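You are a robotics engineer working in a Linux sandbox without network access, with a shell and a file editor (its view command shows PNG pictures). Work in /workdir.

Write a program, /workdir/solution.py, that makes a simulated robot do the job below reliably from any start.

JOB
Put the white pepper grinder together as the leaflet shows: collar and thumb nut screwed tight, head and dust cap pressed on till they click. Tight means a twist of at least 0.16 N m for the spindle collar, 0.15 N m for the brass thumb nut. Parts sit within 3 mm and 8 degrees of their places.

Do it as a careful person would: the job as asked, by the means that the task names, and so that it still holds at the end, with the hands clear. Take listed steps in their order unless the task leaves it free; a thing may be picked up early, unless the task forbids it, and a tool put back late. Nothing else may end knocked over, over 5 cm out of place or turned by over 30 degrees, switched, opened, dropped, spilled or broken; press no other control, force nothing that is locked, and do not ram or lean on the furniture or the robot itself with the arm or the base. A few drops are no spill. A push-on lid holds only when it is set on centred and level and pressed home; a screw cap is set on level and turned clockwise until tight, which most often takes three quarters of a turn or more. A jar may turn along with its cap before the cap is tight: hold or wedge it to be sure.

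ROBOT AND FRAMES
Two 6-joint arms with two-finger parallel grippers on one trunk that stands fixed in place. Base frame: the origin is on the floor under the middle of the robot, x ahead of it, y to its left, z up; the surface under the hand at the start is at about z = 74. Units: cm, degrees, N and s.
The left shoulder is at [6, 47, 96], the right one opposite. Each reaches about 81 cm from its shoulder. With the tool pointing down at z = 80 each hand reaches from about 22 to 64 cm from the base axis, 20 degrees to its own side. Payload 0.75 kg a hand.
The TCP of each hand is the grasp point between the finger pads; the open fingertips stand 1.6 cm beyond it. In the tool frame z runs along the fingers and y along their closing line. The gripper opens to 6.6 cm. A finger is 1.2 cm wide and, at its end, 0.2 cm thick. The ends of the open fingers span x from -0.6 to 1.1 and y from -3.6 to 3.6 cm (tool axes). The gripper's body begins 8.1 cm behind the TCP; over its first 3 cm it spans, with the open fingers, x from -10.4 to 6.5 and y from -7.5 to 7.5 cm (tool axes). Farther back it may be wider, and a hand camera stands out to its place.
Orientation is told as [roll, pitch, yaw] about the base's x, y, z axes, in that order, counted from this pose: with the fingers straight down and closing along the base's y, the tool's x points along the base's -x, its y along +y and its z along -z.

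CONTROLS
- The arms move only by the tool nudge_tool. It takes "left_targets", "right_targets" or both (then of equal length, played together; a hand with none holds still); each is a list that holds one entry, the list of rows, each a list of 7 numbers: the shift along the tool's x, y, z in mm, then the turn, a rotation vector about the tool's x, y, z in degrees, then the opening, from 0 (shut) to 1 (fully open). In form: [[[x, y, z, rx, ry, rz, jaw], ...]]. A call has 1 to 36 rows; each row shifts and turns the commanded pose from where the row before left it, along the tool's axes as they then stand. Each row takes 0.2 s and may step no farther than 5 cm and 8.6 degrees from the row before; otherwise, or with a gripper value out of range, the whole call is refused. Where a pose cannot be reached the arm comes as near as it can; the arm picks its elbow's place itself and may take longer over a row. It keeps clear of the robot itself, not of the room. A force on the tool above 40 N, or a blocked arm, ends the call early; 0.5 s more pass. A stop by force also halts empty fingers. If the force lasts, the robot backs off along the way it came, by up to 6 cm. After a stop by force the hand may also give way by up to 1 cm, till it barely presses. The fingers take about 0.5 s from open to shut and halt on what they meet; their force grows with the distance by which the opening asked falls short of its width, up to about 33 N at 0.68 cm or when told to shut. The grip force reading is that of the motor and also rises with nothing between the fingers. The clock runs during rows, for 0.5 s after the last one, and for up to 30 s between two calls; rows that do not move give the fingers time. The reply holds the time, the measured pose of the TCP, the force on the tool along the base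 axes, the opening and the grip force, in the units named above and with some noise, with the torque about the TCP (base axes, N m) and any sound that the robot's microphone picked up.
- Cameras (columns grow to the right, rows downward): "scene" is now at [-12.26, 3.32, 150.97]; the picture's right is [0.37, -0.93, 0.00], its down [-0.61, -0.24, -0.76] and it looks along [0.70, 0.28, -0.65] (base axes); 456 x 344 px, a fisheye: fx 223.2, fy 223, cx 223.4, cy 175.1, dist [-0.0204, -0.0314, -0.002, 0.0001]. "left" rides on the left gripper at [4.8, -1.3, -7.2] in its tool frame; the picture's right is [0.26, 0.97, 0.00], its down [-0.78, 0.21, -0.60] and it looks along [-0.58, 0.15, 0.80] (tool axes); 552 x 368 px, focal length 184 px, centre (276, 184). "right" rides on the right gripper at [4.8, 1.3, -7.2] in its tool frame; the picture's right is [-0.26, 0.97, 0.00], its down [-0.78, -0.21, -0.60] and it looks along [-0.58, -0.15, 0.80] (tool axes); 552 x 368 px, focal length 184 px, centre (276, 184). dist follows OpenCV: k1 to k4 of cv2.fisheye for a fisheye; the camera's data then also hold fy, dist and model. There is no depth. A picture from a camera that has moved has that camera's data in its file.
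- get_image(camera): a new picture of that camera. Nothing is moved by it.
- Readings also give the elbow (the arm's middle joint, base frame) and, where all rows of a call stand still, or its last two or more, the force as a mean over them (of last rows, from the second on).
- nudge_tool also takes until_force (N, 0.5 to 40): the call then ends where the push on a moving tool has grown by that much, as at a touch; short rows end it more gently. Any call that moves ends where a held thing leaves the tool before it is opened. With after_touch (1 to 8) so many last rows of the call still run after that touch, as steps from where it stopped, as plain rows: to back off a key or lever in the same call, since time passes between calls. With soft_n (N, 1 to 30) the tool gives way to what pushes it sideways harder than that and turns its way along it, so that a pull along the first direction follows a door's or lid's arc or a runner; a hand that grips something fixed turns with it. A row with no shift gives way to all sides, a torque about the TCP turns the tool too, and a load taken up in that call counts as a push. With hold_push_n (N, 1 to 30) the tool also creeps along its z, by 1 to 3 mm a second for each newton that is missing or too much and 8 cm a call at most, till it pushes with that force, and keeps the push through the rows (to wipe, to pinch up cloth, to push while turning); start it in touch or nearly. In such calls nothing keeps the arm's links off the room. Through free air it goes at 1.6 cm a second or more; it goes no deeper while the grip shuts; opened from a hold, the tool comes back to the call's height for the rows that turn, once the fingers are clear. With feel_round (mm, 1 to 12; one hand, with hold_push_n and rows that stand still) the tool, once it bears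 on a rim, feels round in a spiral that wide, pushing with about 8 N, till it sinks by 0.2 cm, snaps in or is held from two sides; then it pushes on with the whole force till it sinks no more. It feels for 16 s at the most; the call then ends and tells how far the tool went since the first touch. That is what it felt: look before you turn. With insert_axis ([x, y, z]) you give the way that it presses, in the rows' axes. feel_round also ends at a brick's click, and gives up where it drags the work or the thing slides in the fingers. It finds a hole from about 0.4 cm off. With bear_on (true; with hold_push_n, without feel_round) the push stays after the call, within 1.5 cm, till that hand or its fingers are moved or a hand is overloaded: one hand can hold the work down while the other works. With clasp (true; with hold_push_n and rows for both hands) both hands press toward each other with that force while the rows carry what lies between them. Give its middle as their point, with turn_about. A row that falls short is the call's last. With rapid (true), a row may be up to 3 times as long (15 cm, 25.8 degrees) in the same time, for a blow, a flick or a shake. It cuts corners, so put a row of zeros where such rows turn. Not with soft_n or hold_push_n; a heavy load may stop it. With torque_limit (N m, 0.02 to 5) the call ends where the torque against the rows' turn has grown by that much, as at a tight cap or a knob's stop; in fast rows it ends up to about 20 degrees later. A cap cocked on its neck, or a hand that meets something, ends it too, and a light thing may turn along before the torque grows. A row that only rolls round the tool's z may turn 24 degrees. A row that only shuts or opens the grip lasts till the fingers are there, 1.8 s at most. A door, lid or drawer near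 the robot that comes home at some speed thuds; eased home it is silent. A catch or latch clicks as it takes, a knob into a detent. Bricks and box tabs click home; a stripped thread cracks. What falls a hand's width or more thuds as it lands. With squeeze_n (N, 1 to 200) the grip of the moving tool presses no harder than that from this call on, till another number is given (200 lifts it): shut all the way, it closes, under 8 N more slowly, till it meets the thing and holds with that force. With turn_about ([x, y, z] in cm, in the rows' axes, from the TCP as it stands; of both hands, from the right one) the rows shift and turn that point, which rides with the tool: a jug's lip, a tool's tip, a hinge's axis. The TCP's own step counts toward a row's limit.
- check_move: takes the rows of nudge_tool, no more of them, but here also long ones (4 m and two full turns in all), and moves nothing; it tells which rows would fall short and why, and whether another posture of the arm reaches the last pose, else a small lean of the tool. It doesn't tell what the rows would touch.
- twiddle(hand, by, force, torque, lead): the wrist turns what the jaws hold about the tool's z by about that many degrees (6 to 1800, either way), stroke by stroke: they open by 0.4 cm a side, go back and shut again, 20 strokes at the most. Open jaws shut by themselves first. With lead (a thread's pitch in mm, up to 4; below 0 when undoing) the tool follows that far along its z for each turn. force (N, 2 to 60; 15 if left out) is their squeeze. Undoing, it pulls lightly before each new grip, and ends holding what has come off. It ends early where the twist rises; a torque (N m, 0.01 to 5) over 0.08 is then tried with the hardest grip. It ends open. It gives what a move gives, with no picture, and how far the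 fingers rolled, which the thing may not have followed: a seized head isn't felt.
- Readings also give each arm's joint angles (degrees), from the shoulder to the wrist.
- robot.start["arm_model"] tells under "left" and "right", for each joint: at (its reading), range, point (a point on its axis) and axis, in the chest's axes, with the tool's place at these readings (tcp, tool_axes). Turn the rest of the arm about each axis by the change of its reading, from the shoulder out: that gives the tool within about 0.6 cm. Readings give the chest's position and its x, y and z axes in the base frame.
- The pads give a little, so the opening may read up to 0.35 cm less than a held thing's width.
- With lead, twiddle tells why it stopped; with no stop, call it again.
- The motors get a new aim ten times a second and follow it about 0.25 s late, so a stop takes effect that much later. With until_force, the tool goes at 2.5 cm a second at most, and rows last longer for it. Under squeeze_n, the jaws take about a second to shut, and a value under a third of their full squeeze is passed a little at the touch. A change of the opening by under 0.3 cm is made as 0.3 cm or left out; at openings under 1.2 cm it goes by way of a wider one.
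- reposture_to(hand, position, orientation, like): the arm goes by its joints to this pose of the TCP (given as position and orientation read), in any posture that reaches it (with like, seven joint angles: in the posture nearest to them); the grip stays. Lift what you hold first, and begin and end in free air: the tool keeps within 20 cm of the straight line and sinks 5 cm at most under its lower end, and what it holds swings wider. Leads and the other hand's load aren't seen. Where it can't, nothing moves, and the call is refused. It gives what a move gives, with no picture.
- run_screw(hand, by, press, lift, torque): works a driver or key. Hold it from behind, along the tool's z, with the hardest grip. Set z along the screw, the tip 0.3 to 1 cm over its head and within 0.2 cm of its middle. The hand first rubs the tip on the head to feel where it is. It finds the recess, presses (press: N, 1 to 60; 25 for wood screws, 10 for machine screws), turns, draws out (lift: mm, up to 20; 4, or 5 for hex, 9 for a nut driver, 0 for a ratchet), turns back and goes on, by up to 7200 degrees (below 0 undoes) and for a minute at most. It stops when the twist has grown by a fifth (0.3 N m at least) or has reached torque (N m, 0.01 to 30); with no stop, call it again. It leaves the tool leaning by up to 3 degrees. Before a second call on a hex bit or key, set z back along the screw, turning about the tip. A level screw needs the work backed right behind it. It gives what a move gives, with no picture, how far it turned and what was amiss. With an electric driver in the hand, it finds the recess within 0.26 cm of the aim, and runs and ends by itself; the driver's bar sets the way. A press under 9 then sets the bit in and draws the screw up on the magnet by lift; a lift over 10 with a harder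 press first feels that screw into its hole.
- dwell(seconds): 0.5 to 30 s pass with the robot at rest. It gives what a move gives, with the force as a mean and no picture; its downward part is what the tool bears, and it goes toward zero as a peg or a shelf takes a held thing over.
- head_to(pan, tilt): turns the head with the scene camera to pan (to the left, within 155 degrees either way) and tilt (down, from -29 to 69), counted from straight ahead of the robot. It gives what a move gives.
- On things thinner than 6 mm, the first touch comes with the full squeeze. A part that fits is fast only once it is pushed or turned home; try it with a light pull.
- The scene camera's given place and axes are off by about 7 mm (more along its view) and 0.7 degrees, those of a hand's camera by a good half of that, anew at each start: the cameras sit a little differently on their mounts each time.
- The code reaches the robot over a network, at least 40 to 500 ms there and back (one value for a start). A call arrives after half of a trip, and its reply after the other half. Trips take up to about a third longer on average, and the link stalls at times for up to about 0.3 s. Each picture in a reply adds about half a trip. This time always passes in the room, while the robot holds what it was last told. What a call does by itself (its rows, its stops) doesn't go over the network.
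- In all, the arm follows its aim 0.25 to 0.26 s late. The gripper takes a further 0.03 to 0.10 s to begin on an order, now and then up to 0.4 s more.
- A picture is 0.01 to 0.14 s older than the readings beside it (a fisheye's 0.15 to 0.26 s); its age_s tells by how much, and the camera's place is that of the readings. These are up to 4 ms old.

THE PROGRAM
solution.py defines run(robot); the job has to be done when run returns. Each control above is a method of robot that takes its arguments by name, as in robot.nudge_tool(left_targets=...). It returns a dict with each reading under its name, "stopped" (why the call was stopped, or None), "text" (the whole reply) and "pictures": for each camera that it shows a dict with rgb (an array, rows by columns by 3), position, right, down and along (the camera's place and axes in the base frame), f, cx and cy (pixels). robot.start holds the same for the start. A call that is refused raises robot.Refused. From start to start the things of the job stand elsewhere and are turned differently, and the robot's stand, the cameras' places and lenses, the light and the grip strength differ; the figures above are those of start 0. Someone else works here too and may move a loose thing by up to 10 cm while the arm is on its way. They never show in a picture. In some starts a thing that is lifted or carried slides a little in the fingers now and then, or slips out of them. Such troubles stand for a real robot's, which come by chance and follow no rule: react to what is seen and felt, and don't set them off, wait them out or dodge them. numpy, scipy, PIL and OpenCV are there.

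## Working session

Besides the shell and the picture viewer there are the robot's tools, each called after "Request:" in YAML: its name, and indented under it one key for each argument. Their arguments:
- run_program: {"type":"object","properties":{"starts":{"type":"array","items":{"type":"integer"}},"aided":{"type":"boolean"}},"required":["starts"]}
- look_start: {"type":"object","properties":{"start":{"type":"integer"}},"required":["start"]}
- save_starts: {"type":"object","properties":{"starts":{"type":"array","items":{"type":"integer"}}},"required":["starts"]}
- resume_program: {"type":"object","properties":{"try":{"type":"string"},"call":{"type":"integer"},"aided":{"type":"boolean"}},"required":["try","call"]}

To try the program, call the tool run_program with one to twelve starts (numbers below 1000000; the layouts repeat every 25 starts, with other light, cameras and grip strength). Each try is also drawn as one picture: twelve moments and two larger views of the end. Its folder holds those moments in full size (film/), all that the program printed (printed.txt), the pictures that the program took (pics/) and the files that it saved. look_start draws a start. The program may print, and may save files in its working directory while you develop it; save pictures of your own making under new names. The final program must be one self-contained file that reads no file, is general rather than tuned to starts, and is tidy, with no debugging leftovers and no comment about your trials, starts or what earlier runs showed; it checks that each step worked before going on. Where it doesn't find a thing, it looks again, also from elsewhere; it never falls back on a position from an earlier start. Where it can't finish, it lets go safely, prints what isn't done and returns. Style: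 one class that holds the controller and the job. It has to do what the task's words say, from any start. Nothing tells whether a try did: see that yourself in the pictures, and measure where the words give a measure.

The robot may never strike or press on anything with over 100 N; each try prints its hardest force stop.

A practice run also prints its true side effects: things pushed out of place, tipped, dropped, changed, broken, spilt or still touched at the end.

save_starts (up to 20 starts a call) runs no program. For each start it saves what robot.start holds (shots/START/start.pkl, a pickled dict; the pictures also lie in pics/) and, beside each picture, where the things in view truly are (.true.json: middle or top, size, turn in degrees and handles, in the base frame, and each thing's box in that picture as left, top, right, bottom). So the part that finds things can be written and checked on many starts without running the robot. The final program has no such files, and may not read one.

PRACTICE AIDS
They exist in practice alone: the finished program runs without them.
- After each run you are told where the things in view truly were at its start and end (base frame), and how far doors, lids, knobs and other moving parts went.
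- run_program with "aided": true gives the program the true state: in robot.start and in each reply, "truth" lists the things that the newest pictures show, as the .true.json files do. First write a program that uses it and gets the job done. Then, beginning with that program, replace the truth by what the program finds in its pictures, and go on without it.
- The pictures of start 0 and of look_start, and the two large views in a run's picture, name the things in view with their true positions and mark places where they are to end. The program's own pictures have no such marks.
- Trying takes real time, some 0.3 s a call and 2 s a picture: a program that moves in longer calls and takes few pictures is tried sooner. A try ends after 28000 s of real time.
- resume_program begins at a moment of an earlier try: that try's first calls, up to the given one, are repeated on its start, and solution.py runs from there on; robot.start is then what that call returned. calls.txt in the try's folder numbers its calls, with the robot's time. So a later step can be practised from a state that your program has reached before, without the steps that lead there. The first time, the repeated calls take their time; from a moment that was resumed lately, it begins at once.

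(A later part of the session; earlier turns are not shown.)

```bash
cd /workdir && cat dev/p3.py
```

```text
    def look(self, hand, seek=()):
        """Takes a picture and updates the parts in it; tells for each that should show whether it did.

        The parts to seek are searched for all over the picture if they are not at their places.
        """
        view = self.picture(hand)
        eye = self.camera(hand)[0][:3, 3]
        distance = {name: np.linalg.norm(self.pose(name)[:3, 3] - eye) for name in self.known() if name not in self.unsure}
        found = {}
        for name in sorted(distance, key=lambda name: (name in ("jar", "spring"), distance[name])):
            fit = distance[name] < 36 and self.measure(view, name)
            if fit:
                found[name] = self.accept(view, name, fit)
        if seek:
            self.map_rims(view)
        for name in seek:
            if not found.get(name):
                found[name] = self.discover(view, name)
        return found

    def accept(self, view, name, fit):
        """Takes a fit in, unless it is poor, far from the estimate, or has a part sunk into the stack."""
        if fit["quality"] - 0.008 * fit["surprise"] < LEAST_QUALITY.get(name, 0.33) or fit["surprise"] > 25:
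            return False
        blurry = name == "jar" or (name == "spring" and self.parent[name] == view["hand"])
        if not blurry and self.agreement(view, name, fit["pose"]).mean() < LEAST_AGREEMENT:
            return False
        before = self.state.copy(), self.cov.copy()
        self.absorb(*fit["update"])
        if self.parent[name] == "jar" and self.in_stack(name)[2] < HEIGHTS[name][1] - 0.45:
            self.state, self.cov = before
            return False
        return True

    def locate(self, view, name, pose):
        """Begins the estimate of a resting part with what a picture shows."""
        self.assume(name, pose, on_ground(pose, 0.15))
        fit = self.measure(view, name, spread=on_ground(pose, 0.15))
        self.loosen(name, on_ground(pose, 2))
        if fit and name not in self.unsure:
            self.absorb(*fit["update"])

    def discover(self, view, name):
        score, pose = self.spot(view, name)
        if score < (0.15 if name in self.unsure else LEAST_SCORE.get(name, 0.27)):
            return False
        self.locate(view, name, pose)
        return True

    def weigh(self, view, name, guess):
        """Fits a guess at how a part rests; gives the fitted pose, how clearly it shows, and its merit."""
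        quality, pose = self.measure_resting(view, name, guess)
        agreement = self.agreement(view, name, pose)
        merit = quality * agreement.mean() * len(agreement) ** 0.55
        return pose, quality * agreement.mean(), merit * (1 + 0.5 * self.hollow(view, name, pose) * (name == "cap"))

    def viewpoints(self, hand, name):
        """Three tool frames round a part, as low as the things about it allow."""
        middle, obstacles = waist(name, self.pose(name)), self.obstacles(name)
        for height in (7, 9, 12, 16, 20):
            tools = [leaning(middle + [0, 0, height], self.heading(hand, middle) + swing, 20 - abs(swing) / 6)
                     for swing in range(-70, 71, 10)]
            tools = [tool for tool in tools
                     if self.clearance(tool, FULL_OPENING, obstacles) > 1.2 and self.posture(hand, tool) is not None]
            if len(tools) > 3:
                return tools[0], tools[-1], tools[len(tools) // 2]
        return ()

    def inspect(self, hand, name):
        """Learns from three sides how a part that may have fallen rests; tells whether it is there at all."""
        place = self.footing(name)[:3, 3]
        guesses = ways_to_rest(name, place)
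        merits, clearest = np.zeros(len(guesses)), np.zeros(len(guesses))
        self.opening[hand] = FULL_OPENING
        for tool in self.viewpoints(hand, name):
            self.swing(hand, tool)
            view = self.picture(hand)
            poses, clarity, merit = zip(*(self.weigh(view, name, guess) for guess in guesses))
            merits, clearest = merits + merit, np.maximum(clearest, clarity)
        if clearest[merits.argmax()] < LEAST_CLARITY.get(name, 0.24):
            self.decoys.append(place[:2])
            return False
        self.unsure.discard(name)
        self.locate(view, name, poses[merits.argmax()])
        return True

    def overview(self, hand, place):
        """Brings a hand's camera over a place on the table."""
        yaw = self.heading(hand, place)
        self.opening[hand] = FULL_OPENING
        for back in (7, 11, 16, 22):
            tool = leaning(np.r_[place[:2], 93] - back * turn([0, 0, yaw])[:, 0], yaw, 18)
            if self.posture(hand, tool) is not None:
                return self.swing(hand, tool)

    def search(self, *names):
        """Looks for parts from one place after another, first where they were last."""
        places = [self.pose(name)[:2, 3] for name in names if name in self.parent]
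        places += [np.array([x, y * side], float) for x, y in SEARCH_PLACES for side in (1, -1)]
        for place in places:
            missing = [name for name in SEARCH_ORDER if name not in self.known() and name not in self.done[1:]]
            if not set(names) & set(missing):
                return
            hand = "left" if place[1] > 0 else "right"
            hand = OTHER[hand] if self.held(hand) else hand
            self.park(OTHER[hand])
            self.rise(hand)
            self.overview(hand, place)
            self.look(hand, seek=missing)

    def find(self, name):
        """Tells whether a part's place is known or can be found, be the part upright or not."""
        self.search(name)
        if name not in self.known():
            self.doubt(name)
            self.decoys.clear()
            self.search(name)
        return name in self.known()

    def doubt(self, name):
        """Notes that a part may have fallen over."""
        if TILTS[name]:
            self.unsure.add(name)

    # --------------------------------------------------------------- handling

    def grip_frame(self, name, yaw, lean, pose=None):
        """Tool frame that holds a part, where it is or at a given pose."""
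        _, tips, behind, _ = GRIPS[name]
        pose = self.pose(name) if pose is None else pose
        point = waist(name, pose)
        point[2] = max(point[2], lowest(name, pose) + tips + behind * np.cos(lean * RAD) + 0.5 * abs(np.sin(lean * RAD)))
        return leaning(point, yaw, lean) @ frame([-PAD_MIDDLE, 0, behind - FINGERTIP])

    def surface(self, names):
        """Points on the surfaces of parts."""
        return np.vstack([np.zeros((0, 3))] + [carry(self.pose(name), circle(radius, height, 12))
                                               for name in names for radius, height in SHAPES[name]["outline"]])

    def obstacles(self, name):
        """Points on everything that stands about, apart from a part and what it bears."""
        others = [other for other in self.known()
                  if name not in (other, self.root(other)) and self.parent[self.root(other)] is None]
        rims = PLAN[self.rims][::2]
        return np.vstack([self.surface(others), np.c_[rims, np.full(len(rims), TRAY_RIM)], ROBOT_FRONT])

    def clearance(self, tool, opening, points, ground=TRAY_RIM, fingers=True):
        """Least distance from the hand to the points, and from its body to the level of the ground."""
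        boxes = np.array(BODY_BOXES, float)
        bottom = tool[2, 3] + np.minimum(boxes[:, 0] * tool[2, :3], boxes[:, 1] * tool[2, :3]).sum(1).min()
        if fingers:
            finger = np.array(FINGER_BOXES) + [0, opening / 2, 0]
            boxes = np.vstack([boxes, finger, finger * [1, -1, 1]])
        outside = np.abs(carry(inverse(tool), points)[:, None] - boxes.mean(1)) - np.abs(boxes[:, 1] - boxes[:, 0]) / 2
        distance = np.linalg.norm(outside.clip(0), axis=2) + outside.max(2).clip(None, 0)
        return min(distance.min(), bottom - ground)

    def posture(self, hand, tool):
        """Joint angles for a tool frame with the forearm unrolled, if the arm need not stretch out for it."""
        heading = self.heading(hand, tool[:3, 3])
        radial = leaning(tool[:3, 3], heading, np.arccos(np.clip(-tool[2, 2], -1, 1)) / RAD)
        joints = np.array([-heading * SIDE[hand], 25, 85, 0, 45, 0])
        for pose in (radial, tool):
            solved = self.solve(hand, pose, joints)
            joints = joints if solved is None else solved
        return solved if solved is not None and solved[2] > 36 and abs(solved[3]) < 100 else None

    def goal(self, hand, tool):
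        joints = self.posture(hand, tool)
        if joints is None:
            raise Trouble(f"the {hand} hand cannot reach {np.round(tool[:3, 3])}")
        return joints

    def swing(self, hand, tool):
        """Moves an empty hand to a tool frame, over the top of whatever stands in the way."""
        obstacles = self.obstacles(None)
        way = [self.calibrated(hand, joints)[0] for joints in np.linspace(self.joints[hand], self.goal(hand, tool), 14)[1:-1]]
        if min(self.clearance(pose, self.opening[hand], obstacles, TABLE) for pose in way) < 0.7:
            self.rise(hand, CRUISE)
            self.sweep(hand, self.goal(hand, shifted(tool, [0, 0, max(0, CRUISE - tool[2, 3])])))
        self.sweep(hand, self.goal(hand, tool))

    def sweep(self, hand, goal):
        """Moves by the joints, so that the wrist may pass its straight position."""
        pitches = self.joints[hand][4], goal[4]
        if min(pitches) < 10 and max(pitches) > -10:
            self.reposture(hand, self.chain(hand, goal - self.play[hand][0])[0], goal)
        for step in (3.0, 1.5, 1.0):
            way = np.abs((goal - self.joints[hand]) * [1.3, 1.3, 1, 0.5, 0.5, 0.5]).max()
            if not self.follow(hand, np.linspace(self.joints[hand], goal, int(way / step) + 2)[1:]):
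                return
        raise Trouble(f"the {hand} arm is blocked")

    def rise(self, hand, height=86):
        """Draws a hand up out of whatever stands on the table."""
        tool = self.tool(hand)
        if tool[2, 3] < height - 1:
            self.move(hand, shifted(tool, [0, 0, height - tool[2, 3]]), step=1.2)

    def is_at(self, hand, tool):
        miss = inverse(self.tool(hand)) @ tool
        return np.linalg.norm(miss[:3, 3]) < 2 and np.linalg.norm(turn_vector(miss[:3, :3])) < 8

    def park(self, hand):
        tool = leaning([40, 19 * SIDE[hand], 93], -30 * SIDE[hand], 15)
        if not self.is_at(hand, tool):
            self.rise(hand)
            self.swing(hand, tool)

    def tumble(self, name, yaw, lean):
        """The lean that brings a part, gripped like this, nearest to upright, and the tilt that it then settles at."""
        ahead, _, up = turn([0, 0, -yaw]) @ self.pose(name)[:3, 2]
        for goal in (0, *TILTS[name]):
            for side in (1, -1):
                exact = lean + (np.arctan2(ahead, up) / RAD - side * goal + 180) % 360 - 180
                possible = np.clip(exact, min(TUMBLE_LEANS), max(TUMBLE_LEANS))
                if abs(possible - exact) < (14 if goal else 34):
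                    return possible, goal
        return lean, 180

    def grip_options(self, hand, name):
        """Headings and leans from which a part can be gripped, each with its cost."""
        pose = self.pose(name)
        heading = self.heading(hand, pose[:3, 3])
        yaws = heading + np.arange(-90, 91, 15)
        if lying(pose):
            yaws = np.arctan2(pose[1, 2], pose[0, 2]) / RAD + np.array([0, 180])
        leans = TUMBLE_LEANS if self.fallen(name) else JAR_LEANS if name == "jar" else LEANS
        for yaw in yaws:
            swing = abs((yaw - heading + 180) % 360 - 180)
            for rank, lean in enumerate(leans):
                left = self.tumble(name, yaw, lean)[1] if self.fallen(name) else 0
                yield swing / 60 + 0.2 * rank + left / 45, swing, yaw, lean

    def choose_grip(self, hand, name):
        """Heading and lean at which the open hand reaches a part with most room, if there are any."""
        obstacles = self.obstacles(name)
        own = self.surface([part for part in self.known() if name in (part, self.root(part))])
        ground = TRAY_RIM if lowest(name, self.pose(name)) > TABLE + 0.2 else TABLE
        options = []
        for cost, swing, yaw, lean in self.grip_options(hand, name):
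            tool = self.grip_frame(name, yaw, lean)
            way = [self.before_grip(name, tool, distance) for distance in (0, 2, 4, 7, 10)]
            room = min(self.clearance(pose, self.open_for(name), obstacles, ground) for pose in way)
            room = min(room, self.clearance(tool, 0, own, ground, fingers=False) + 0.5)
            options.append((cost - 2 * min(room, 1.2) - 6 * min(room, 0.3), room, swing, yaw, lean, way))
        for _, room, swing, yaw, lean, way in sorted(options, key=lambda option: option[0]):
            postures = [self.posture(hand, pose) if room > -0.35 else None for pose in (way[0], way[-1])]
            if all(joints is not None and (swing < 5 or abs(joints[4]) > 24) for joints in postures):
                return yaw, lean
        return None

    def before_grip(self, name, tool, distance):
        """The jar is approached along the fingers and from above, all else from straight above."""
        return shifted(tool, distance * (unit([0, 0, 0.3] - tool[:3, 2]) if name == "jar" else np.array([0, 0, 1])))

    def hold(self, hand, name):
        """Ties a part that has just been gripped to the tool, centred between the fingers."""
        tool, part = self.tool(hand), self.pose(name)
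        axis = unit(part[:3, 2] - tool[:3, 1] * (part[:3, 2] @ tool[:3, 1]))
        height = (tool[:3, 3] - part[:3, 3]) @ part[:3, 2]
        gripped = carry(part, [0, 0, height])
        gripped -= tool[:3, 1] * ((gripped - tool[:3, 3]) @ tool[:3, 1])
        axes = np.c_[np.cross(tool[:3, 1], axis), tool[:3, 1], axis]
        self.assume(name, frame(gripped - height * axis, axes), [0.15, 0.05, 0.15, 1.0, 3.0, 0], hand)

    def grips(self, hand, name):
        return abs(self.reading[hand + "_grip_width"] - GRIPS[name][0] + 0.2) < 0.45

    def lose(self, name, place):
        self.assume(name, frame([*place[:2], TABLE]), [3, 3, 0, 0, 0, 0])
        self.lost.add(name)

    def check_grip(self, hand):
        name = self.held(hand)
        if name and self.reading[hand + "_grip_width"] < GRIPS[name][0] - 0.75:
            if name != "jar" and np.hypot(*self.in_stack(name)[:2]) < 2:
                self.rest_on_stack(name)
            else:
                self.lose(name, self.pose(name)[:3, 3])
                self.doubt(name)
            raise Trouble(f"the {name} has slipped out of the hand")

    def open_for(self, name):
        return min(FULL_OPENING, GRIPS[name][0] + 1.6)

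    def take(self, hand, name):
        """Closes in on a part, seeing on the way that it is still there, and grips it."""
        self.opening[hand] = self.open_for(name)
        for _ in range(3):
            grip = self.choose_grip(hand, name)
            if not grip:
                return False
            above = self.before_grip(name, self.grip_frame(name, *grip), 10)
            if self.is_at(hand, above):
                break
            self.swing(hand, above)
            if not self.look(hand, seek=[] if self.parent[name] or self.fallen(name) else [name]).get(name):
                return False
        else:
            return False
        for distance, step, within in ((6, 1.5, None), (2.8, 1.0, 0.4), (0, 0.4, 0.15)):
            self.move(hand, self.before_grip(name, self.grip_frame(name, *grip), distance), step, within)
            if not self.look(hand).get(name, True) and distance:
                return False
        self.set_opening(hand, 0)
        if not self.grips(hand, name):
            self.set_opening(hand, self.open_for(name))
            self.doubt(name)
            return False
        self.hold(hand, name)
        return True

    def hand_for(self, name):
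        """The hand that holds a part, else a free one that can take it, by preference the nearer."""
        if self.parent[name] in HANDS:
            return self.parent[name]
        near = "left" if self.pose(name)[1, 3] > 0 else "right"
        hands = [hand for hand in (near, OTHER[near]) if not self.held(hand)]
        return next((hand for hand in hands if self.choose_grip(hand, name)), hands[0])

    def pick_up(self, hand, name):
        """Takes a part, after a closer look if it may have fallen; else gives it up as lost."""
        apart = {each: np.linalg.norm((self.pose(name) - self.tool(each))[:2, 3]) for each in HANDS}
        if name == "jar" or name in self.unsure or self.fallen(name) or apart[OTHER[hand]] < 24:
            self.park(OTHER[hand])
        if apart[hand] > 20 or self.tool(hand)[2, 2] > -0.6:
            self.park(hand)
        if not (self.inspect(hand, name) if name in self.unsure else self.take(hand, name)):
            self.lose(name, waist(name, self.pose(name)))
            if name in self.missed:
                self.doubt(name)
            self.missed.add(name)
            self.move(hand, self.before_grip(name, self.tool(hand), 5), step=1.0)

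    def fetch(self, name):
        """Gets a part into a hand, upright, looking for it anew whenever it is not where it was."""
        for _ in range(14):
            if not self.find(name):
                raise Trouble(f"the {name} is nowhere to be seen")
            hand = self.hand_for(name)
            if self.held(hand) != name:
                self.pick_up(hand, name)
            elif self.fallen(name):
                self.put_down(hand, name, self.free_spot(hand, name))
            else:
                return hand
        raise Trouble(f"the {name} cannot be picked up")

    def upright(self, hand, name, foot, yaw=None):
        """Pose and offset with which move() sets the footing of a held part level at this point."""
        offset = inverse(self.tool(hand)) @ self.footing(name)
        across = offset[:3, :3].T @ [0, 1, 0]
        offset = offset @ frame(axes=turn([0, 0, np.arctan2(-across[0], across[1]) / RAD]))
        return frame(foot, turn([0, 0, yaw_and_lean(self.tool(hand))[0] if yaw is None else yaw])), offset

    def bring(self, hand, name, foot, yaw=None, step=1.5, within=None):
        pose, offset = self.upright(hand, name, foot, yaw)
        self.move(hand, pose, step, within, offset)

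    def transport(self, hand, name, goal):
        """Carries a part to over a place, as low as the things on the way allow."""
        start, yaw = self.footing(name)[:3, 3], self.heading(hand, goal)
        offset, first = self.upright(hand, name, start)[1], yaw_and_lean(self.tool(hand))[0]
        first = yaw + (first - yaw + 180) % 360 - 180
        if name == "jar":
            yaw += first - self.heading(hand, start)
        obstacles = self.obstacles(name)
        for height in np.arange(TABLE + 1.6 if name == "jar" else TRAY_RIM + 1.3, 93, 1.0):
            feet = np.linspace([*start[:2], height], [*goal[:2], height], 12)
            room = min(self.clearance(frame(foot, turn([0, 0, angle])) @ inverse(offset), GRIPS[name][0], obstacles)
                       for foot, angle in zip(feet[1:], np.linspace(first, yaw, 12)[1:]))
            tall = obstacles[obstacles[:, 2] > height - 1.1]
            near = np.linalg.norm(tall[:, None, :2] - feet[1:, :2], axis=2) < SHAPES[name]["patch"][0] + 1.5
            if room > 1 and not near.any():
                break
        self.bring(hand, name, feet[0], step=0.6, within=0.4)
        self.bring(hand, name, feet[-1], yaw, step=1.0)

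    def lower(self, hand, name, foot):
        pose, offset = self.upright(hand, name, foot)
        return self.follow(hand, self.path(hand, pose, 0.25, offset), learn=False)

    def free_spot(self, hand, name):
        """A place on the bare table with room for the hand at all leans."""
        def room(place):
            tools = [leaning(place + [0, 0, 2.5], self.heading(hand, place), lean) for lean in TUMBLE_LEANS]
            return min(self.clearance(tool, FULL_OPENING, obstacles, TABLE) for tool in tools)

        obstacles = self.obstacles(name)
        places = [np.array([x, y * SIDE[hand], TABLE]) for x, y in FREE_SPOTS]
        return max(places, key=lambda place: min(room(place), 1))

    def touch_down(self, hand, name):
        """Lowers a held part until the table bears it, also if it has slid in the fingers."""
        start, way = self.tool(hand), lowest(name, self.pose(name)) - TABLE + 0.4
        for depth in np.linspace(max(way - 2.6, 0), way, int(min(way, 2.6) / 0.5) + 2)[1:]:
            path = self.path(hand, shifted(start, [0, 0, -depth]), 0.3, np.eye(4))
            if self.follow(hand, path, learn=False) or self.tool(hand)[2, 3] > start[2, 3] - depth + 0.7:
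                break
        self.press(hand, 0)

    def put_down(self, hand, name, place):
        """Sets a held part on the bare table, as near to upright as the wrist can turn it, and draws back."""
        self.transport(hand, name, place)
        if self.fallen(name):
            self.turn_over(hand, name, place)
        else:
            self.loosen(name, SLIDE)
            self.look(hand)
            self.bring(hand, name, [*place[:2], min(self.pose(name)[2, 3], TABLE + 2.4)], step=0.6)
        self.touch_down(hand, name)
        if name == "jar":
            self.stand(name)
        else:
            self.assume(name, resting(name, [*waist(name, self.pose(name))[:2], TABLE]), [1, 1, 0, 0, 0, 0])
            self.doubt(name)
        self.set_opening(hand, self.open_for(name))
        self.look(hand)
        self.move(hand, self.before_grip(name, self.tool(hand), 9), step=0.8)

    def turn_over(self, hand, name, place):
        """Tumbles a held part toward upright, a little above a place."""
        tool = self.tool(hand)
        yaw, lean = yaw_and_lean(tool)
        offset = frame(carry(inverse(tool), waist(name, self.pose(name))))
        goal = leaning(place + [0, 0, SHAPES[name]["patch"][0] + 2.4], yaw, self.tumble(name, yaw, lean)[0])
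        self.move(hand, goal, offset=offset)

    def press(self, hand, force, joints=None):
        """Aims the joints so that the hand stays at these angles, or where it is, and presses straight down."""
        joints = self.joints[hand] if joints is None else joints
        tool, per_joint, _ = self.calibrated(hand, joints)
        levers = -(per_joint[2] + np.cross(per_joint[3:].T, tool[:3, 3])[:, 2]) / RAD / 100
        middle, half = self.play[hand]
        aimed = joints - middle + force * levers / STIFFNESS
        aimed[1] += half[1] * np.sign(force)
        path = np.linspace(self.joints_for(hand, self.aim[hand], joints), aimed, 3)[1:]
        return self.send(hand, [self.chain(hand, joints)[0] for joints in path])

    def roll(self, hand, angle, step=7.5, **options):
        """Rolls the wrist, clockwise from above for a positive angle."""
        count = int(np.ceil(abs(angle) / step))
        start = self.aim[hand]
        return self.send(hand, [start @ frame(axes=turn([0, 0, angle * (i + 1) / count])) for i in range(count)], **options)
```

```bash
cd /workdir && cat dev/p4.py
```

```text
    # -------------------------------------------------------------- the stack

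    def on_axis(self, height):
        return carry(self.pose("jar"), [0, 0, height])

    def in_stack(self, name):
        """Where a part's foot is in the jar's frame."""
        return carry(inverse(self.pose("jar")), self.pose(name)[:3, 3])

    def rest_on_stack(self, name):
        self.assume(name, self.pose("jar") @ frame([0, 0, HEIGHTS[name][0]]), [0.08, 0.08, 0.2, 2.5, 2.5, 0], "jar")
        self.unsure.discard(name)

    def sees_stack(self, hand):
        return any(seen for name, seen in self.look(hand).items() if self.root(name) == "jar")

    def side_frame(self, hand, height, lean, back):
        """Tool frame that points at the jar's axis from the side."""
        yaw = -75 * SIDE[hand]
        return leaning(self.on_axis(height) - back * turn([0, 0, yaw])[:, 0], yaw, lean)

    def watch(self, hand):
        """Stations a hand so that its camera sees the stack from the side."""
        tool = self.side_frame(hand, 12.5, 60, 10)
        if not self.is_at(hand, tool):
            self.opening[hand] = FULL_OPENING
            self.park(hand)
            self.swing(hand, tool)
        for spread in (0.4, 1.0):
            if self.sees_stack(hand):
                return
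            self.stand("jar", spread)
        if not self.sees_stack(hand):
            self.lost.add("jar")
            raise Trouble("the jar is not where it was")

    def place_jar(self):
        """Has the jar stand where both hands can work on it."""
        if "jar" in self.known() and not self.parent["jar"] and np.linalg.norm(self.on_axis(0) - WORK_SPOT) < 2.2:
            return
        hand = self.fetch("jar")
        self.put_down(hand, "jar", WORK_SPOT)
        standing = self.sees_stack(hand)
        self.park(hand)
        if not standing:
            self.lost.add("jar")
            raise Trouble("the jar is not seen standing")

    def see_held(self, hand, name):
        """Looks at a held part from both sides, allowing for more and more of a slide in the fingers."""
        for slide in (0.15, 1, 2.5):
            self.loosen(name, slide * SLIDE)
            if any([self.look(each).get(name) for each in (hand, OTHER[hand])]):
                return

    def align(self, hand, name, height):
        """Holds a part on the stack's axis at a height."""
        for _ in range(4):
            self.bring(hand, name, self.on_axis(height), step=0.5, within=0.08)
            self.see_held(hand, name)
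            if np.hypot(*self.in_stack(name)[:2]) < 0.09:
                return

    def sink(self, hand, name, height):
        """Lowers a part along the stack's axis; tells whether it got to the height."""
        self.lower(hand, name, self.on_axis(height - 0.15))
        if self.in_stack(name)[2] > height + 0.35:
            self.lower(hand, name, self.on_axis(height - 0.35))
            self.see_held(hand, name)
        return self.in_stack(name)[2] < height + 0.4

    def slide_on(self, hand, name):
        """Leads a part past the edges of the stack to where it rests; tells whether it got there."""
        rest = HEIGHTS[name][0]
        for entry in ENTRIES[name]:
            self.align(hand, name, entry + 0.45)
            if entry - rest > 1.5 and not self.sink(hand, name, entry - 0.7):
                return False
        return self.sink(hand, name, rest)

    def set_on(self, hand, name):
        """Carries a held part over the stack, sets it on and lets go."""
        above = ENTRIES[name][0] + 1.8
        if np.hypot(*self.in_stack(name)[:2]) > 3:
            beside = self.on_axis(above) + [8, 11 * SIDE[hand], 0]
            self.transport(hand, name, beside)
            self.watch(OTHER[hand])
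            self.bring(hand, name, beside)
            self.loosen(name, SLIDE)
            self.look(hand)
        for _ in range(3):
            self.bring(hand, name, self.on_axis(above), self.heading(hand, self.on_axis(0)), step=1.0)
            self.watch(OTHER[hand])
            self.loosen(name, SLIDE)
            self.see_held(hand, name)
            if self.slide_on(hand, name):
                break
            self.bring(hand, name, self.on_axis(above - 1.2), step=0.4)
            self.stand("jar")
        else:
            self.let_go(hand)
            raise Trouble(f"the {name} does not go on")
        self.press(hand, 0)
        self.rest_on_stack(name)
        self.set_opening(hand, self.open_for(name))
        self.stand("jar")
        self.draw_up(hand)

    def take_off(self, hand, name):
        """Lifts a part that sits badly off the stack, while the other hand holds the jar down."""
        self.hold_jar(OTHER[hand])
        if not self.take(hand, name):
            raise Trouble(f"the {name} cannot be taken off again")
        self.bring(hand, name, self.on_axis(ENTRIES[name][0] + 1.8), step=0.4)
        self.free_jar(OTHER[hand])

    def draw_up(self, hand):
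        """Lifts the open fingers straight up, clear of the stack."""
        tool = self.tool(hand)
        self.move(hand, shifted(tool, [0, 0, max(0, self.on_axis(SPINDLE_TOP + 4.2)[2] - tool[2, 3])]), step=0.7)

    def hover(self, hand, name, swing=0):
        """Brings a hand over the stack, as it would stand before gripping a part there."""
        yaw = self.heading(hand, self.on_axis(0)) + swing
        self.swing(hand, self.grip_frame(name, yaw, 20, frame(self.on_axis(SPINDLE_TOP + 3))))

    def sits(self, hand, name, low, high):
        """Looks whether a part on the stack stands straight, with its foot between these heights."""
        slack, tilt = SLACK.get(name, (0.3, 5))
        sightings = 0
        for swing, spread in SECOND_LOOKS:
            if swing is not None:
                self.hover(hand, name, swing)
            self.loosen(name, spread)
            if [self.look(each).get(name) for each in (hand, OTHER[hand])][0]:
                if self.pose(name)[2, 2] > np.cos(tilt * RAD) and low - slack < self.in_stack(name)[2] < high + slack:
                    return True
                sightings += 1
            if sightings > 1:
                break
        if not sightings:
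            self.lose(name, self.on_axis(0) + [5, 5 * SIDE[hand], 0])
            self.doubt(name)
            raise Trouble(f"the {name} is not on the grinder")
        return False

    def clicked(self):
        return any("snap" in sound or "click" in sound for sound in self.sounds)

    def push_home(self, hand, name):
        """Presses on a part's top with the fingertips, harder and harder, until it clicks."""
        def fingertips(gap):
            height = self.in_stack(name)[2] + np.max(SHAPES[name]["outline"], axis=0)[1] + gap
            tcp = self.on_axis(height + FINGERTIP)
            return leaning(tcp, self.heading(hand, tcp), 0) @ frame([-PAD_MIDDLE, 0, 0])

        self.opening[hand] = SNAP_FITS[name]
        self.move(hand, fingertips(1.3), step=1.0)
        self.look(hand)
        self.move(hand, fingertips(0.35), step=0.3, within=0.12)
        joints = self.path(hand, fingertips(0), 1, np.eye(4))[-1]
        for force in range(4, 30, 3):
            if self.press(hand, force, joints) or self.clicked():
                break
        self.press(hand, 0)
        self.stand("jar")
        self.draw_up(hand)
        self.loosen(name, [0.05, 0.05, 0.4, 2, 2, 0])

    # --------------------------------------------------------------- screwing

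    def hold_jar(self, hand):
        self.watch(hand)
        for back, rise, step in ((8, 2, 1.5), (4.4, 0.8, 0.7)):
            self.move(hand, self.side_frame(hand, 6.3 + rise, 85, back), step)
            self.look(hand)
        self.move(hand, self.side_frame(hand, 6.4, 85, 0.9), step=0.4, within=0.2)
        self.set_opening(hand, 0)
        if not self.grips(hand, "jar"):
            raise Trouble("the jar cannot be held")
        self.press(hand, 4)

    def free_jar(self, hand):
        self.press(hand, 0)
        self.set_opening(hand, FULL_OPENING)
        self.stand("jar")
        self.move(hand, shifted(self.tool(hand) @ frame([0, 0, -7]), [0, 0, 1.5]), step=0.7)
        self.move(hand, self.side_frame(hand, 12.5, 60, 10), step=1.5)

    def screwing_frame(self, hand, name, rise, offset):
        """Upright tool frame round a part, at the heading that the hand has."""
        tcp = self.pose(name)[:3, 3] + [0, 0, GRIPS[name][1] + FINGERTIP + rise]
        return leaning(tcp, yaw_and_lean(self.tool(hand))[0], 0) @ frame([-offset, 0, 0])

    def twist(self, hand):
        return self.reading[hand + "_torque"][2]

    def tighten(self, hand, name, idle, room):
        """Turns on in small steps till the twist is firm; gives the highest twist that two steps in a row had."""
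        twists, peak = [0], 0
        for count in range(min(16, int(room / 3))):
            self.roll(hand, 3)
            if not self.grips(hand, name):
                break
            twists.append(self.twist(hand) - idle)
            peak = max(peak, min(twists[-2:]))
            if peak > FIRM_TWIST or (count > 4 and max(twists[-4:]) < 0.06):
                break
        return peak

    def screw(self, hand, name):
        """Screws a part down stroke by stroke while the other hand holds the jar."""
        stroke, most = THREADS[name]
        first = 160 if hand == "left" else 160 - stroke
        self.hold_jar(OTHER[hand])
        self.opening[hand] = self.open_for(name)
        self.move(hand, self.screwing_frame(hand, name, 1.6, 0.1), step=1.0)
        turned, idle, peaks = 0, [0.05], []
        while not peaks or (peaks[-1] < FIRM_TWIST and sum(peak > LEAST_TWIST for peak in peaks) < 3):
            if turned > most or len(peaks) > 12:
                raise Trouble(f"the {name} does not get tight")
            self.roll(hand, SIDE[hand] * (self.joints[hand][5] - first))
            self.loosen("jar", [0.1, 0.1, 0.02, 0.1, 0.1, 0])
            self.loosen(name, [0, 0, 0.1, 0, 0, 0])
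            self.look(hand)
            seating = bool(peaks) and peaks[-1] > 0.08
            self.move(hand, self.screwing_frame(hand, name, 0, PAD_MIDDLE if seating else 0.15), step=0.4, within=0.12)
            self.press(hand, 0)
            self.set_opening(hand, 0)
            if self.grips(hand, name):
                self.press(hand, 3)
                if seating or self.roll(hand, stroke, step=6, torque_limit=0.12) or self.twist(hand) > np.median(idle) + 0.1:
                    room = stroke + 12 - abs(self.joints[hand][5] - first)
                    peaks.append(self.tighten(hand, name, np.median(idle), room))
                else:
                    idle.append(self.twist(hand))
            turned += max(30, abs(self.joints[hand][5] - first))
            self.press(hand, 0)
            self.set_opening(hand, self.open_for(name))
        self.loosen(name, [0, 0, 0.15, 0, 0, 0])
        self.draw_up(hand)
        self.free_jar(OTHER[hand])

    # ---------------------------------------------------------------- the job

    def survey(self):
        """Calibrates both hand cameras and looks for all parts."""
        for hand in HANDS:
            self.sync(hand)
        for hand in HANDS:
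            self.overview(hand, np.array([55, 24 * SIDE[hand]]))
            self.calibrate_mount(self.picture(hand))
        self.search(*SHAPES)

    def mount(self, name):
        """Gets a part to rest on the stack, and a hand to stand over it; gives that hand."""
        if not self.find(name):
            # If it is not on the table, it can only be on the stack.
            self.rest_on_stack(name)
        hand = self.hand_for(name)
        self.watch(OTHER[hand])
        if self.parent[name] == "jar":
            self.opening[hand] = self.open_for(name)
            self.hover(hand, name)
        else:
            hand = self.fetch(name)
            self.sounds.clear()
            self.set_on(hand, name)
        rest, home = HEIGHTS[name]
        if not self.sits(hand, name, home, rest):
            self.take_off(hand, name)
            self.set_on(hand, name)
            if not self.sits(hand, name, home, rest):
                raise Trouble(f"the {name} does not sit straight")
        return hand

    def fit(self, name):
        """One step of the leaflet."""
        self.place_jar()
        if name == "jar":
            return
        hand, home = self.mount(name), HEIGHTS[name][1]
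        if name in THREADS:
            self.screw(hand, name)
        elif name in SNAP_FITS and not self.clicked():
            self.push_home(hand, name)
            if not self.clicked():
                self.take_off(hand, name)
                self.let_go(hand)
                raise Trouble(f"the {name} has not clicked")
        if (name in THREADS or name in SNAP_FITS) and not self.sits(hand, name, home, home):
            raise Trouble(f"the {name} is not home")
        self.park(hand)

    def clear_hand(self, hand):
        """Draws a hand back from the stack and lets go of it; a part that is being carried is kept."""
        tool = self.tool(hand)
        near = "jar" in self.parent and np.linalg.norm((tool[:3, 3] - self.on_axis(0))[:2]) < 7
        self.sync(hand)
        if not self.held(hand):
            self.set_opening(hand, FULL_OPENING)
        if near and not self.held(hand) and tool[2, 2] > -0.4:
            self.free_jar(hand)
        elif near and self.held(hand) != "jar":
            self.draw_up(hand)
        if not self.held(hand):
            self.park(hand)

    def let_go(self, hand):
        """Stands whatever a hand still holds on the table, and parks the hand."""
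        name = self.held(hand)
        if name:
            self.put_down(hand, name, WORK_SPOT if name == "jar" else self.free_spot(hand, name))
        self.park(hand)

    def attempt(self, step, *arguments):
        """Runs a step; tells whether it worked."""
        try:
            step(*arguments)
        except (Trouble, self.robot.Refused) as trouble:
            print(trouble)
            return False
        return True

    def persist(self, step, *arguments):
        """Tries a step several times, with the hands cleared in between; tells whether it worked."""
        for _ in range(5):
            if self.attempt(step, *arguments):
                return True
            for hand in sorted(HANDS, key=lambda hand: self.tool(hand)[2, 2]):
                self.attempt(self.clear_hand, hand)
        return False

    def assemble(self):
        if self.persist(self.survey):
            for name in SHAPES:
                if not self.persist(self.fit, name):
                    break
                self.done.append(name)
        for hand in HANDS:
            self.persist(self.let_go, hand)
        missing = [name for name in SHAPES if name not in self.done]
        print("Not done: " + ", ".join(missing) if missing else "The grinder is assembled.")
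```

```bash
cd /workdir && cat dev/hook.py dev/x35.py dev/full.py dev/tail.py dev/sub.py dev/sn.py
```

```text
import pickle, time, sys
np.set_printoptions(precision=2, suppress=True, linewidth=200)
class Logged:
    def __init__(s, robot):
        s.r = robot; s.start = robot.start; s.Refused = robot.Refused; s.log = [('start', {}, robot.start)]; s.truth = {}; s.note(robot.start)
    def note(s, o):
        for t in o.get('truth') or []: s.truth[t['name']] = t
    def __getattr__(s, n):
        def f(**k):
            o = getattr(s.r, n)(**k); s.log.append((n, k, o)); s.note(o); return o
        return f
    def save(s):
        pickle.dump(s.log, open('log.pkl', 'wb'))
NAMES={'spindle collar':'collar','ring burr':'ring','cone burr':'cone','coil spring':'spring','grinder head':'head','brass thumb nut':'nut','dust cap':'cap','white pepper jar':'jar'}
class Dev(GrinderAssembly):
    pics=0; base=0
    def true(s,n):
        for k,t in s.robot.truth.items():
            if NAMES.get(k)==n: return np.r_[t['centre'][:2],t['foot_top_z'][0]],t['tilt'],t['yaw'],t['foot_top_z'][1]
    def picture(s,hand):
        s.view=super().picture(hand); s.view['fits']={}; return s.view
    def measure(s,view,name,pose=None,spread=None):
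        f=super().measure(view,name,pose,spread)
        if f and pose is None: view['fits'][name]=f
        return f
    def snap(s):
        return pickle.dumps({k:v for k,v in s.__dict__.items() if k not in('robot','solid','rims','finger','view','snaps')})
    def look(s,hand,seek=()):
        d=s.snap(); f=super().look(hand,seek); s.shot(s.view); s.keep(d,hand,seek,f,sys._getframe(1).f_code.co_name,sys._getframe(2).f_code.co_name)
        s.log('look',hand,'v%d'%(s.pics-1),' '.join('%s%s %.2f/%.0f/%.2f'%('' if f.get(n) else '!',n,x['quality'],x['surprise'],x.get('agree',0)) for n,x in s.view['fits'].items())); return f
    def spot(s,view,name):
        o=super().spot(view,name); t=s.true(name); s.log('spot',name,'%.2f'%o[0],o[1] is not None and o[1][:3,3],t and t[:2]); return o
    def log(s,*a):
        with open('trace.txt','a') as f: print('c%d'%s.ncall(),*a,file=f)
    def rel(s,n):
        a,b=s.true(n),s.true('jar')
        return (a[0]-b[0],a[1],'jar',b[0],b[1]) if a and b else None
    def call(s,control,**k):
        o=super().call(control,**k); e=s.extra()
        if e or o['stopped']: s.log('EVENT',control,[x for x in k if x.endswith('targets')],e,o['left_force'],o['right_force'])
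        return o
    def attempt(s,step,*a):
        o=super().attempt(step,*a)
        if not o: s.log('TROUBLE in',step.__name__,a); print('  at c%d'%s.ncall())
        return o
    def fit(s,n):
        s.check(n+str(s.ncall()),False); s.log('=== FIT',n); super().fit(n); s.log('=== DONE',n,s.rel(n))
    def take(s,h,n):
        o=super().take(h,n); t=s.true(n); s.log('take',h,n,o,s.reading[h+'_grip_width'],s.reading[h+'_grip_force'],s.pose(n)[:3,3],t and t[:2]); return o
    def choose_grip(s,*a):
        o=super().choose_grip(*a); s.log('grip',a[:2],o and np.array(o[:2])); return o
    def inspect(s,h,n):
        s.ws=[]; o=super().inspect(h,n); P=s.pose(n); k=len(ways_to_rest(n,[0,0,0])); W=np.array(s.ws).reshape(-1,k,2); M=W[...,1].sum(0); b=M.argmax()
        s.log('inspect',h,n,o,'views',len(W),'tilt %.0f yaw %.0f'%(np.arccos(P[2,2])/RAD,np.arctan2(P[1,2],P[0,2])/RAD),waist(n,P),'clar',W[:,b,0],'merits',M.round(1),'TRUE',s.true(n)); s.shot(s.view); return o
    def weigh(s,v,n,q):
        if not len(s.ws)%len(ways_to_rest(n,[0,0,0])): s.keep(s.snap(),v['hand'],(),{},'inspect','')
        o=super().weigh(v,n,q); s.ws.append(o[1:]); return o
    def rise(s,h,*a):
        if a: s.log('DETOUR',h,sys._getframe(2).f_code.co_name)
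        super().rise(h,*a)
    def keep(s,d,hand,seek,f,by,by2):
        o=[e for e in s.robot.log if e[0]=='get_image'][-1][2]['pictures'][hand]
        with open('snaps.bin','ab') as file: pickle.dump(dict(state=d,hand=hand,seek=list(seek),png=cv2.imencode('.png',np.asarray(o['rgb']))[1],shot={a:b for a,b in o.items() if a!='rgb'},call=s.ncall(),v=s.pics-1,truth=dict(s.robot.truth),found=f,by=by,by2=by2,tag=getattr(s,'tag',None)),file)
    def accept(s,v,n,f):
        f['agree']=s.agreement(v,n,f['pose']).mean() if n!='jar' else 0; return super().accept(v,n,f)
    def align(s,h,n,z):
        super().align(h,n,z); s.log('aligned',n,s.in_stack(n),s.rel(n))
    def lower(s,h,n,foot):
        o=super().lower(h,n,foot); s.log('lower',n,'to %.2f'%(foot[2]-74),s.in_stack(n),s.reading[h+'_force']); return o
    def push_home(s,h,n):
        c=len(s.robot.log); super().push_home(h,n); F=[o[h+'_force'] for m,k,o in s.robot.log[c:] if m=='nudge_tool']
        s.log('push',n,s.clicked(),F); s.note('%s:%s%.0f'%(n,'snap' if s.clicked() else 'NOSNAP',max(f[2] for f in F)))
    def sits(s,h,n,*z):
        o=None
        try: o=super().sits(h,n,*z); return o
        finally: s.log('sits',n,o,z,s.in_stack(n),'tilt %.0f'%(np.arccos(min(1,s.pose(n)[2,2]))/RAD),s.rel(n))
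    def note(s,t): s.__dict__.setdefault('notes',[]).append(t)
    def tighten(s,h,n,idle,room):
        c=len(s.robot.log); p=super().tighten(h,n,idle,room)
        s.log('tighten',n,'idle %.2f peak %.2f'%(idle,p),[(o[h+'_torque'][2],o[OTHER[h]+'_torque'][2],o[h+'_grip_width']) for _,_,o in s.robot.log[c:]]); s.note('%s:%.2f'%(n,p)); return p
    def screwing_frame(s,h,n,*a):
        a1,b=s.true(n),s.true('jar'); s.log('stroke',n,s.in_stack(n),s.rel(n),a1 and b and (a1[2]-b[2]+180)%360-180); return super().screwing_frame(h,n,*a)
    def shot(s,v):
        sc=2; im=cv2.resize(np.clip(v['rgb'],0,255).astype('u1')[...,::-1],None,fx=sc,fy=sc,interpolation=cv2.INTER_CUBIC)
        for n in s.known():
            if np.linalg.norm(s.relation(v['hand'],n)[0][:3,3])>36: continue
            X,_=s.edges(v,n,s.pose(n))
            if len(X):
                for u in (project(v,carry(s.relation(v['hand'],n)[0],X))[0]+.5)*sc: im[int(u[1]),int(u[0])]=(0,255,255)
        im=im[::-1,::-1].copy()
        txt='%d %s c%d '%(s.pics,v['hand'],s.ncall())+' '.join('%s %.2f/%.0f'%(n,f['quality'],f['surprise']) for n,f in v.get('fits',{}).items())
        cv2.putText(im,txt,(160,190),0,.55,(0,255,0),1); cv2.imwrite('v%03d.jpg'%s.pics,im,[cv2.IMWRITE_JPEG_QUALITY,93]); s.pics+=1
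    def ncall(s): return s.base+len(s.robot.log)-1
    def check(s,tag,say=True):
        d={k:v for k,v in s.__dict__.items() if k not in('robot','view')}; d['base']=s.ncall()
        pickle.dump((d,s.robot.truth),open('ck_%s.pkl'%tag,'wb'))
        if say: print('CK',tag,s.ncall())
    @staticmethod
    def restore(r,path):
        g=Dev.__new__(Dev); d,t=pickle.load(open('/workdir/runs/'+path,'rb')); g.__dict__.update(d); g.robot=r; g.finger=ConvexHull(FINGER_HULL).equations; g.__dict__.setdefault('rims',np.zeros(PLAN.shape[:2],bool)); g.lens=g.__dict__.pop('mount',None) or g.lens; r.truth={**t,**r.truth}; return g
    def report(s,tag,*names):
        o=s.reading; out=[tag,'c%d v%d'%(s.ncall(),s.pics-1)]
        for n in names:
            P=s.pose(n); t=s.true(n); out.append('%s est %s tilt %s true %s %s yaw %s'%(n,P[:3,3],np.round(P[:2,2]/RAD,1),t[0],t[1],t[2]) if t else n+' ?')
        print(*out)
    def state_line(s,h):
        o=s.reading; print('  ',h[0],'tcp',s.tool(h)[:3,3],'F',o[h+'_force'],'T',o[h+'_torque'],'w',o[h+'_grip_width'],o[h+'_grip_force'],'stop',o['stopped'],s.extra())
    def extra(s):
        return [l for l in s.reading['text'].split('\n') if not l.startswith(('stops so far','left_','right_','time:','chest','head pan','left joints','right joints'))]
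import zlib
class X(Dev):
    """Drops parts on purpose."""
    def plan(s):
        seed=zlib.crc32(np.asarray(s.robot.start['pictures']['left']['rgb']).tobytes()); s.rng=np.random.default_rng(seed)
        names=list(s.rng.choice(list(SHAPES),NDROP,replace=False,p=PROB))
        s.drops={str(n):str(s.rng.choice(list('AB') if n=='jar' else PHASES)) for n in names}; print(s.drops); s.phase=None
    def transport(s,h,n,goal):
        s.phase='T0'
        try: super().transport(h,n,goal)
        finally: s.phase=None
    def bring(s,h,n,foot,yaw=None,step=1.5,within=None):
        by=sys._getframe(1).f_code.co_name; s.cutat=None; want=s.drops.get(n)
        if want=='A' and by=='transport' and yaw is not None: s.cutat=s.rng.uniform(.05,.4)
        if want=='B' and by=='transport' and yaw is not None: s.cutat=s.rng.uniform(.4,.95)
        if want=='C' and by=='set_on' and yaw is None: s.cutat=s.rng.uniform(.3,.95)
        if want=='D' and by=='align': s.cutat=s.rng.uniform(.3,.95)
        if s.cutat: del s.drops[n]; s.dropping=(h,n,want)
        super().bring(h,n,foot,yaw,step,within)
    def follow(s,h,path,learn=True,**o):
        if getattr(s,'cutat',None):
            k=max(1,int(len(path)*s.cutat)); s.cutat=None; _,n,ph=s.dropping
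            super().follow(h,path[:k],False,settle=0); at=s.pose(n)[:3,3]
            s.opening[h]=min(6.6,GRIPS[n][0]+.8); s.check_grip=lambda h:None
            super().follow(h,path[k:k+1] or path[-1:],False,settle=2)
            if n!='jar' or 1: s.move(h,shifted(s.tool(h),[0,0,0 if ph in'CD' else 5 if n in('collar','jar') else 2.]),step=1.5)
            del s.check_grip; s.opening[h]=0; s.log('DROP',n,ph,at)
            s.send(h,[],settle=4)
            return False
        return super().follow(h,path,learn,**o)
def run(robot):
    r = Logged(robot); g = X(r); g.plan()
    try: g.assemble()
    finally:
        r.log=[(n,k,{a:b for a,b in o.items() if a!='pictures'} if i>40 else o) for i,(n,k,o) in enumerate(r.log)]; r.save()
        print(*getattr(g,'notes',[]))
NDROP=3; PHASES=list('AAABBCD'); PROB=np.array([1,1,1,1,1,1,2,1])/9
def run(robot):
    r = Logged(robot); g = Dev(r)
    try: g.assemble()
    finally:
        r.log=[(n,k,{a:b for a,b in o.items() if a!='pictures'} if i>40 else o) for i,(n,k,o) in enumerate(r.log)]; r.save()
        print(*getattr(g,'notes',[]),'grip',max(o.get('left_grip_force',0) for _,_,o in r.log))


def run(robot):
    GrinderAssembly(robot).assemble()
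def sub(f,a,b,n=1):
    p='/workdir/dev/%s.py'%f; s=open(p).read(); assert s.count(a)>=1,(f,a); open(p,'w').write(s.replace(a,b) if n==0 else s.replace(a,b,n))
def cut(f,a,b,new):
    p='/workdir/dev/%s.py'%f; s=open(p).read(); i=s.index(a); j=s.index(b,i) if b else len(s); open(p,'w').write(s[:i]+new+s[j:])
from off import *
import glob
cv2.setNumThreads(1)
_g=None
def snaps(run):
    run='/workdir/runs/'+run
    if os.path.exists(run+'/snaps.pkl'):
        for v,s in enumerate(pickle.load(open(run+'/snaps.pkl','rb'))): s['v']=v; s['run']=run; yield s
        return
    f=open(run+'/snaps.bin','rb')
    try:
        while 1: s=pickle.load(f); s['run']=run; yield s
    except EOFError: pass
def load(s,cls=GrinderAssembly):
    """Returns the program in the state before this look, with robot.get_image giving the look's picture."""
    global _g
    f=Fake()
    if _g is None:
        f.start=pickle.load(open('/workdir/runs/030_start131/log.pkl','rb'))[0][2]; _g=GrinderAssembly(f).__dict__
    g=cls.__new__(cls); g.__dict__.update(pickle.loads(pickle.dumps({k:v for k,v in _g.items() if k not in('robot','solid')}))); g.solid=_g['solid']
    g.__dict__.update(pickle.loads(s['state'])); g.robot=f
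    rgb=cv2.imdecode(s['png'],1) if 'png' in s else cv2.imread(s['file'])[...,::-1]
    f.next={'pictures':{s['hand']:dict(s['shot'],rgb=rgb)}}
    return g
def true(s,n):
    for k,t in s['truth'].items():
        if NAMES.get(k)==n: return t
def crop(g,v,n,pose=None,r=None,size=200,edges=True):
    pose=g.pose(n) if pose is None else pose; cam=inverse(g.camera(v['hand'])[0]); c=carry(cam,waist(n,pose)); u=project(v,c)[0]
    r=r or (SHAPES[n]['patch'][0]*1.5+.6+(n=='collar')*2.5); sc=size/2/(r*v['f']/c[2])
    M=np.array([[-sc,0,size/2+sc*u[0]],[0,-sc,size/2+sc*u[1]]]); im=cv2.warpAffine(np.clip(v['rgb']*1.2,0,255).astype('u1')[...,::-1],M,(size,size),flags=cv2.INTER_CUBIC)
    if edges:
        X,_=g.edges(v,n,pose)
        if len(X):
            for p in project(v,carry(cam@pose,X))[0]@M[:,:2].T+M[:,2]:
                if 0<=p.min() and p.max()<size-1: im[int(p[1]+.5),int(p[0]+.5)]=(0,255,255)
    return im
```

```bash
cd /workdir && ls runs | tail -30 | tr '\n' ' '; echo; for r in runs/035_*; do echo $r $(tail -1 $r/calls.txt | cut -c1-60); done; for r in runs/034_*; do echo $r $(tail -1 $r/calls.txt | cut -c1-40); done; cat runs/035_start204/printed.txt | head -30; grep -h tighten runs/034_*/trace.txt | python -c "
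import sys,re,collections
m=collections.defaultdict(list)
for l in sys.stdin:
    n=l.split()[2]
    for t in eval(l[l.index('['):]): m[n].append(t[2])
for n in m: print(n,min(m[n]),max(m[n]))"
```

```text
030_start137 031_start150 032_start150 033_start154 033_start157 033_start161 034_start175 034_start176 034_start177 034_start178 034_start179 034_start180 034_start181 034_start182 034_start183 034_start184 034_start185 034_start186 035_start200 035_start201 035_start202 035_start203 035_start204 035_start205 035_start206 035_start207 035_start208 035_start209 035_start210 035_start211 
runs/035_start200 715 1470.3 s nudge_tool
runs/035_start201 573 1359.2 s nudge_tool
runs/035_start202 691 1442.3 s nudge_tool
runs/035_start203 616 1355.0 s nudge_tool
runs/035_start204 390 863.5 s nudge_tool
runs/035_start205 692 1732.8 s nudge_tool
runs/035_start206 698 1521.2 s nudge_tool
runs/035_start207 633 1489.5 s nudge_tool
runs/035_start208 670 1522.2 s nudge_tool
runs/035_start209 4025 15250.6 s nudge_tool
runs/035_start210 646 1367.4 s nudge_tool
runs/035_start211 714 1467.2 s nudge_tool
runs/034_start175 652 1231.0 s nudge_tool
runs/034_start176 637 1262.8 s nudge_tool
runs/034_start177 625 1494.4 s nudge_tool
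runs/034_start178 584 1341.6 s nudge_tool
runs/034_start179 619 1260.2 s nudge_tool
runs/034_start180 600 1180.7 s nudge_tool
runs/034_start181 571 1248.9 s nudge_tool
runs/034_start182 587 1295.1 s nudge_tool
runs/034_start183 564 1131.3 s nudge_tool
runs/034_start184 576 1333.7 s nudge_tool
runs/034_start185 561 1176.5 s nudge_tool
runs/034_start186 643 1327.2 s nudge_tool
{'collar': 'C', 'jar': 'B', 'cone': 'D'}
the jar has slipped out of the hand
  at c29
the collar has slipped out of the hand
  at c86
the cone has slipped out of the hand
  at c279
the cone is not on the grinder
  at c302
the right arm is blocked
  at c355
the right arm is blocked
  at c370
the right arm is blocked
  at c386
Not done: cone, ring, head, nut, cap
collar:0.28
collar 4.83 4.88
nut 2.16 2.32
```

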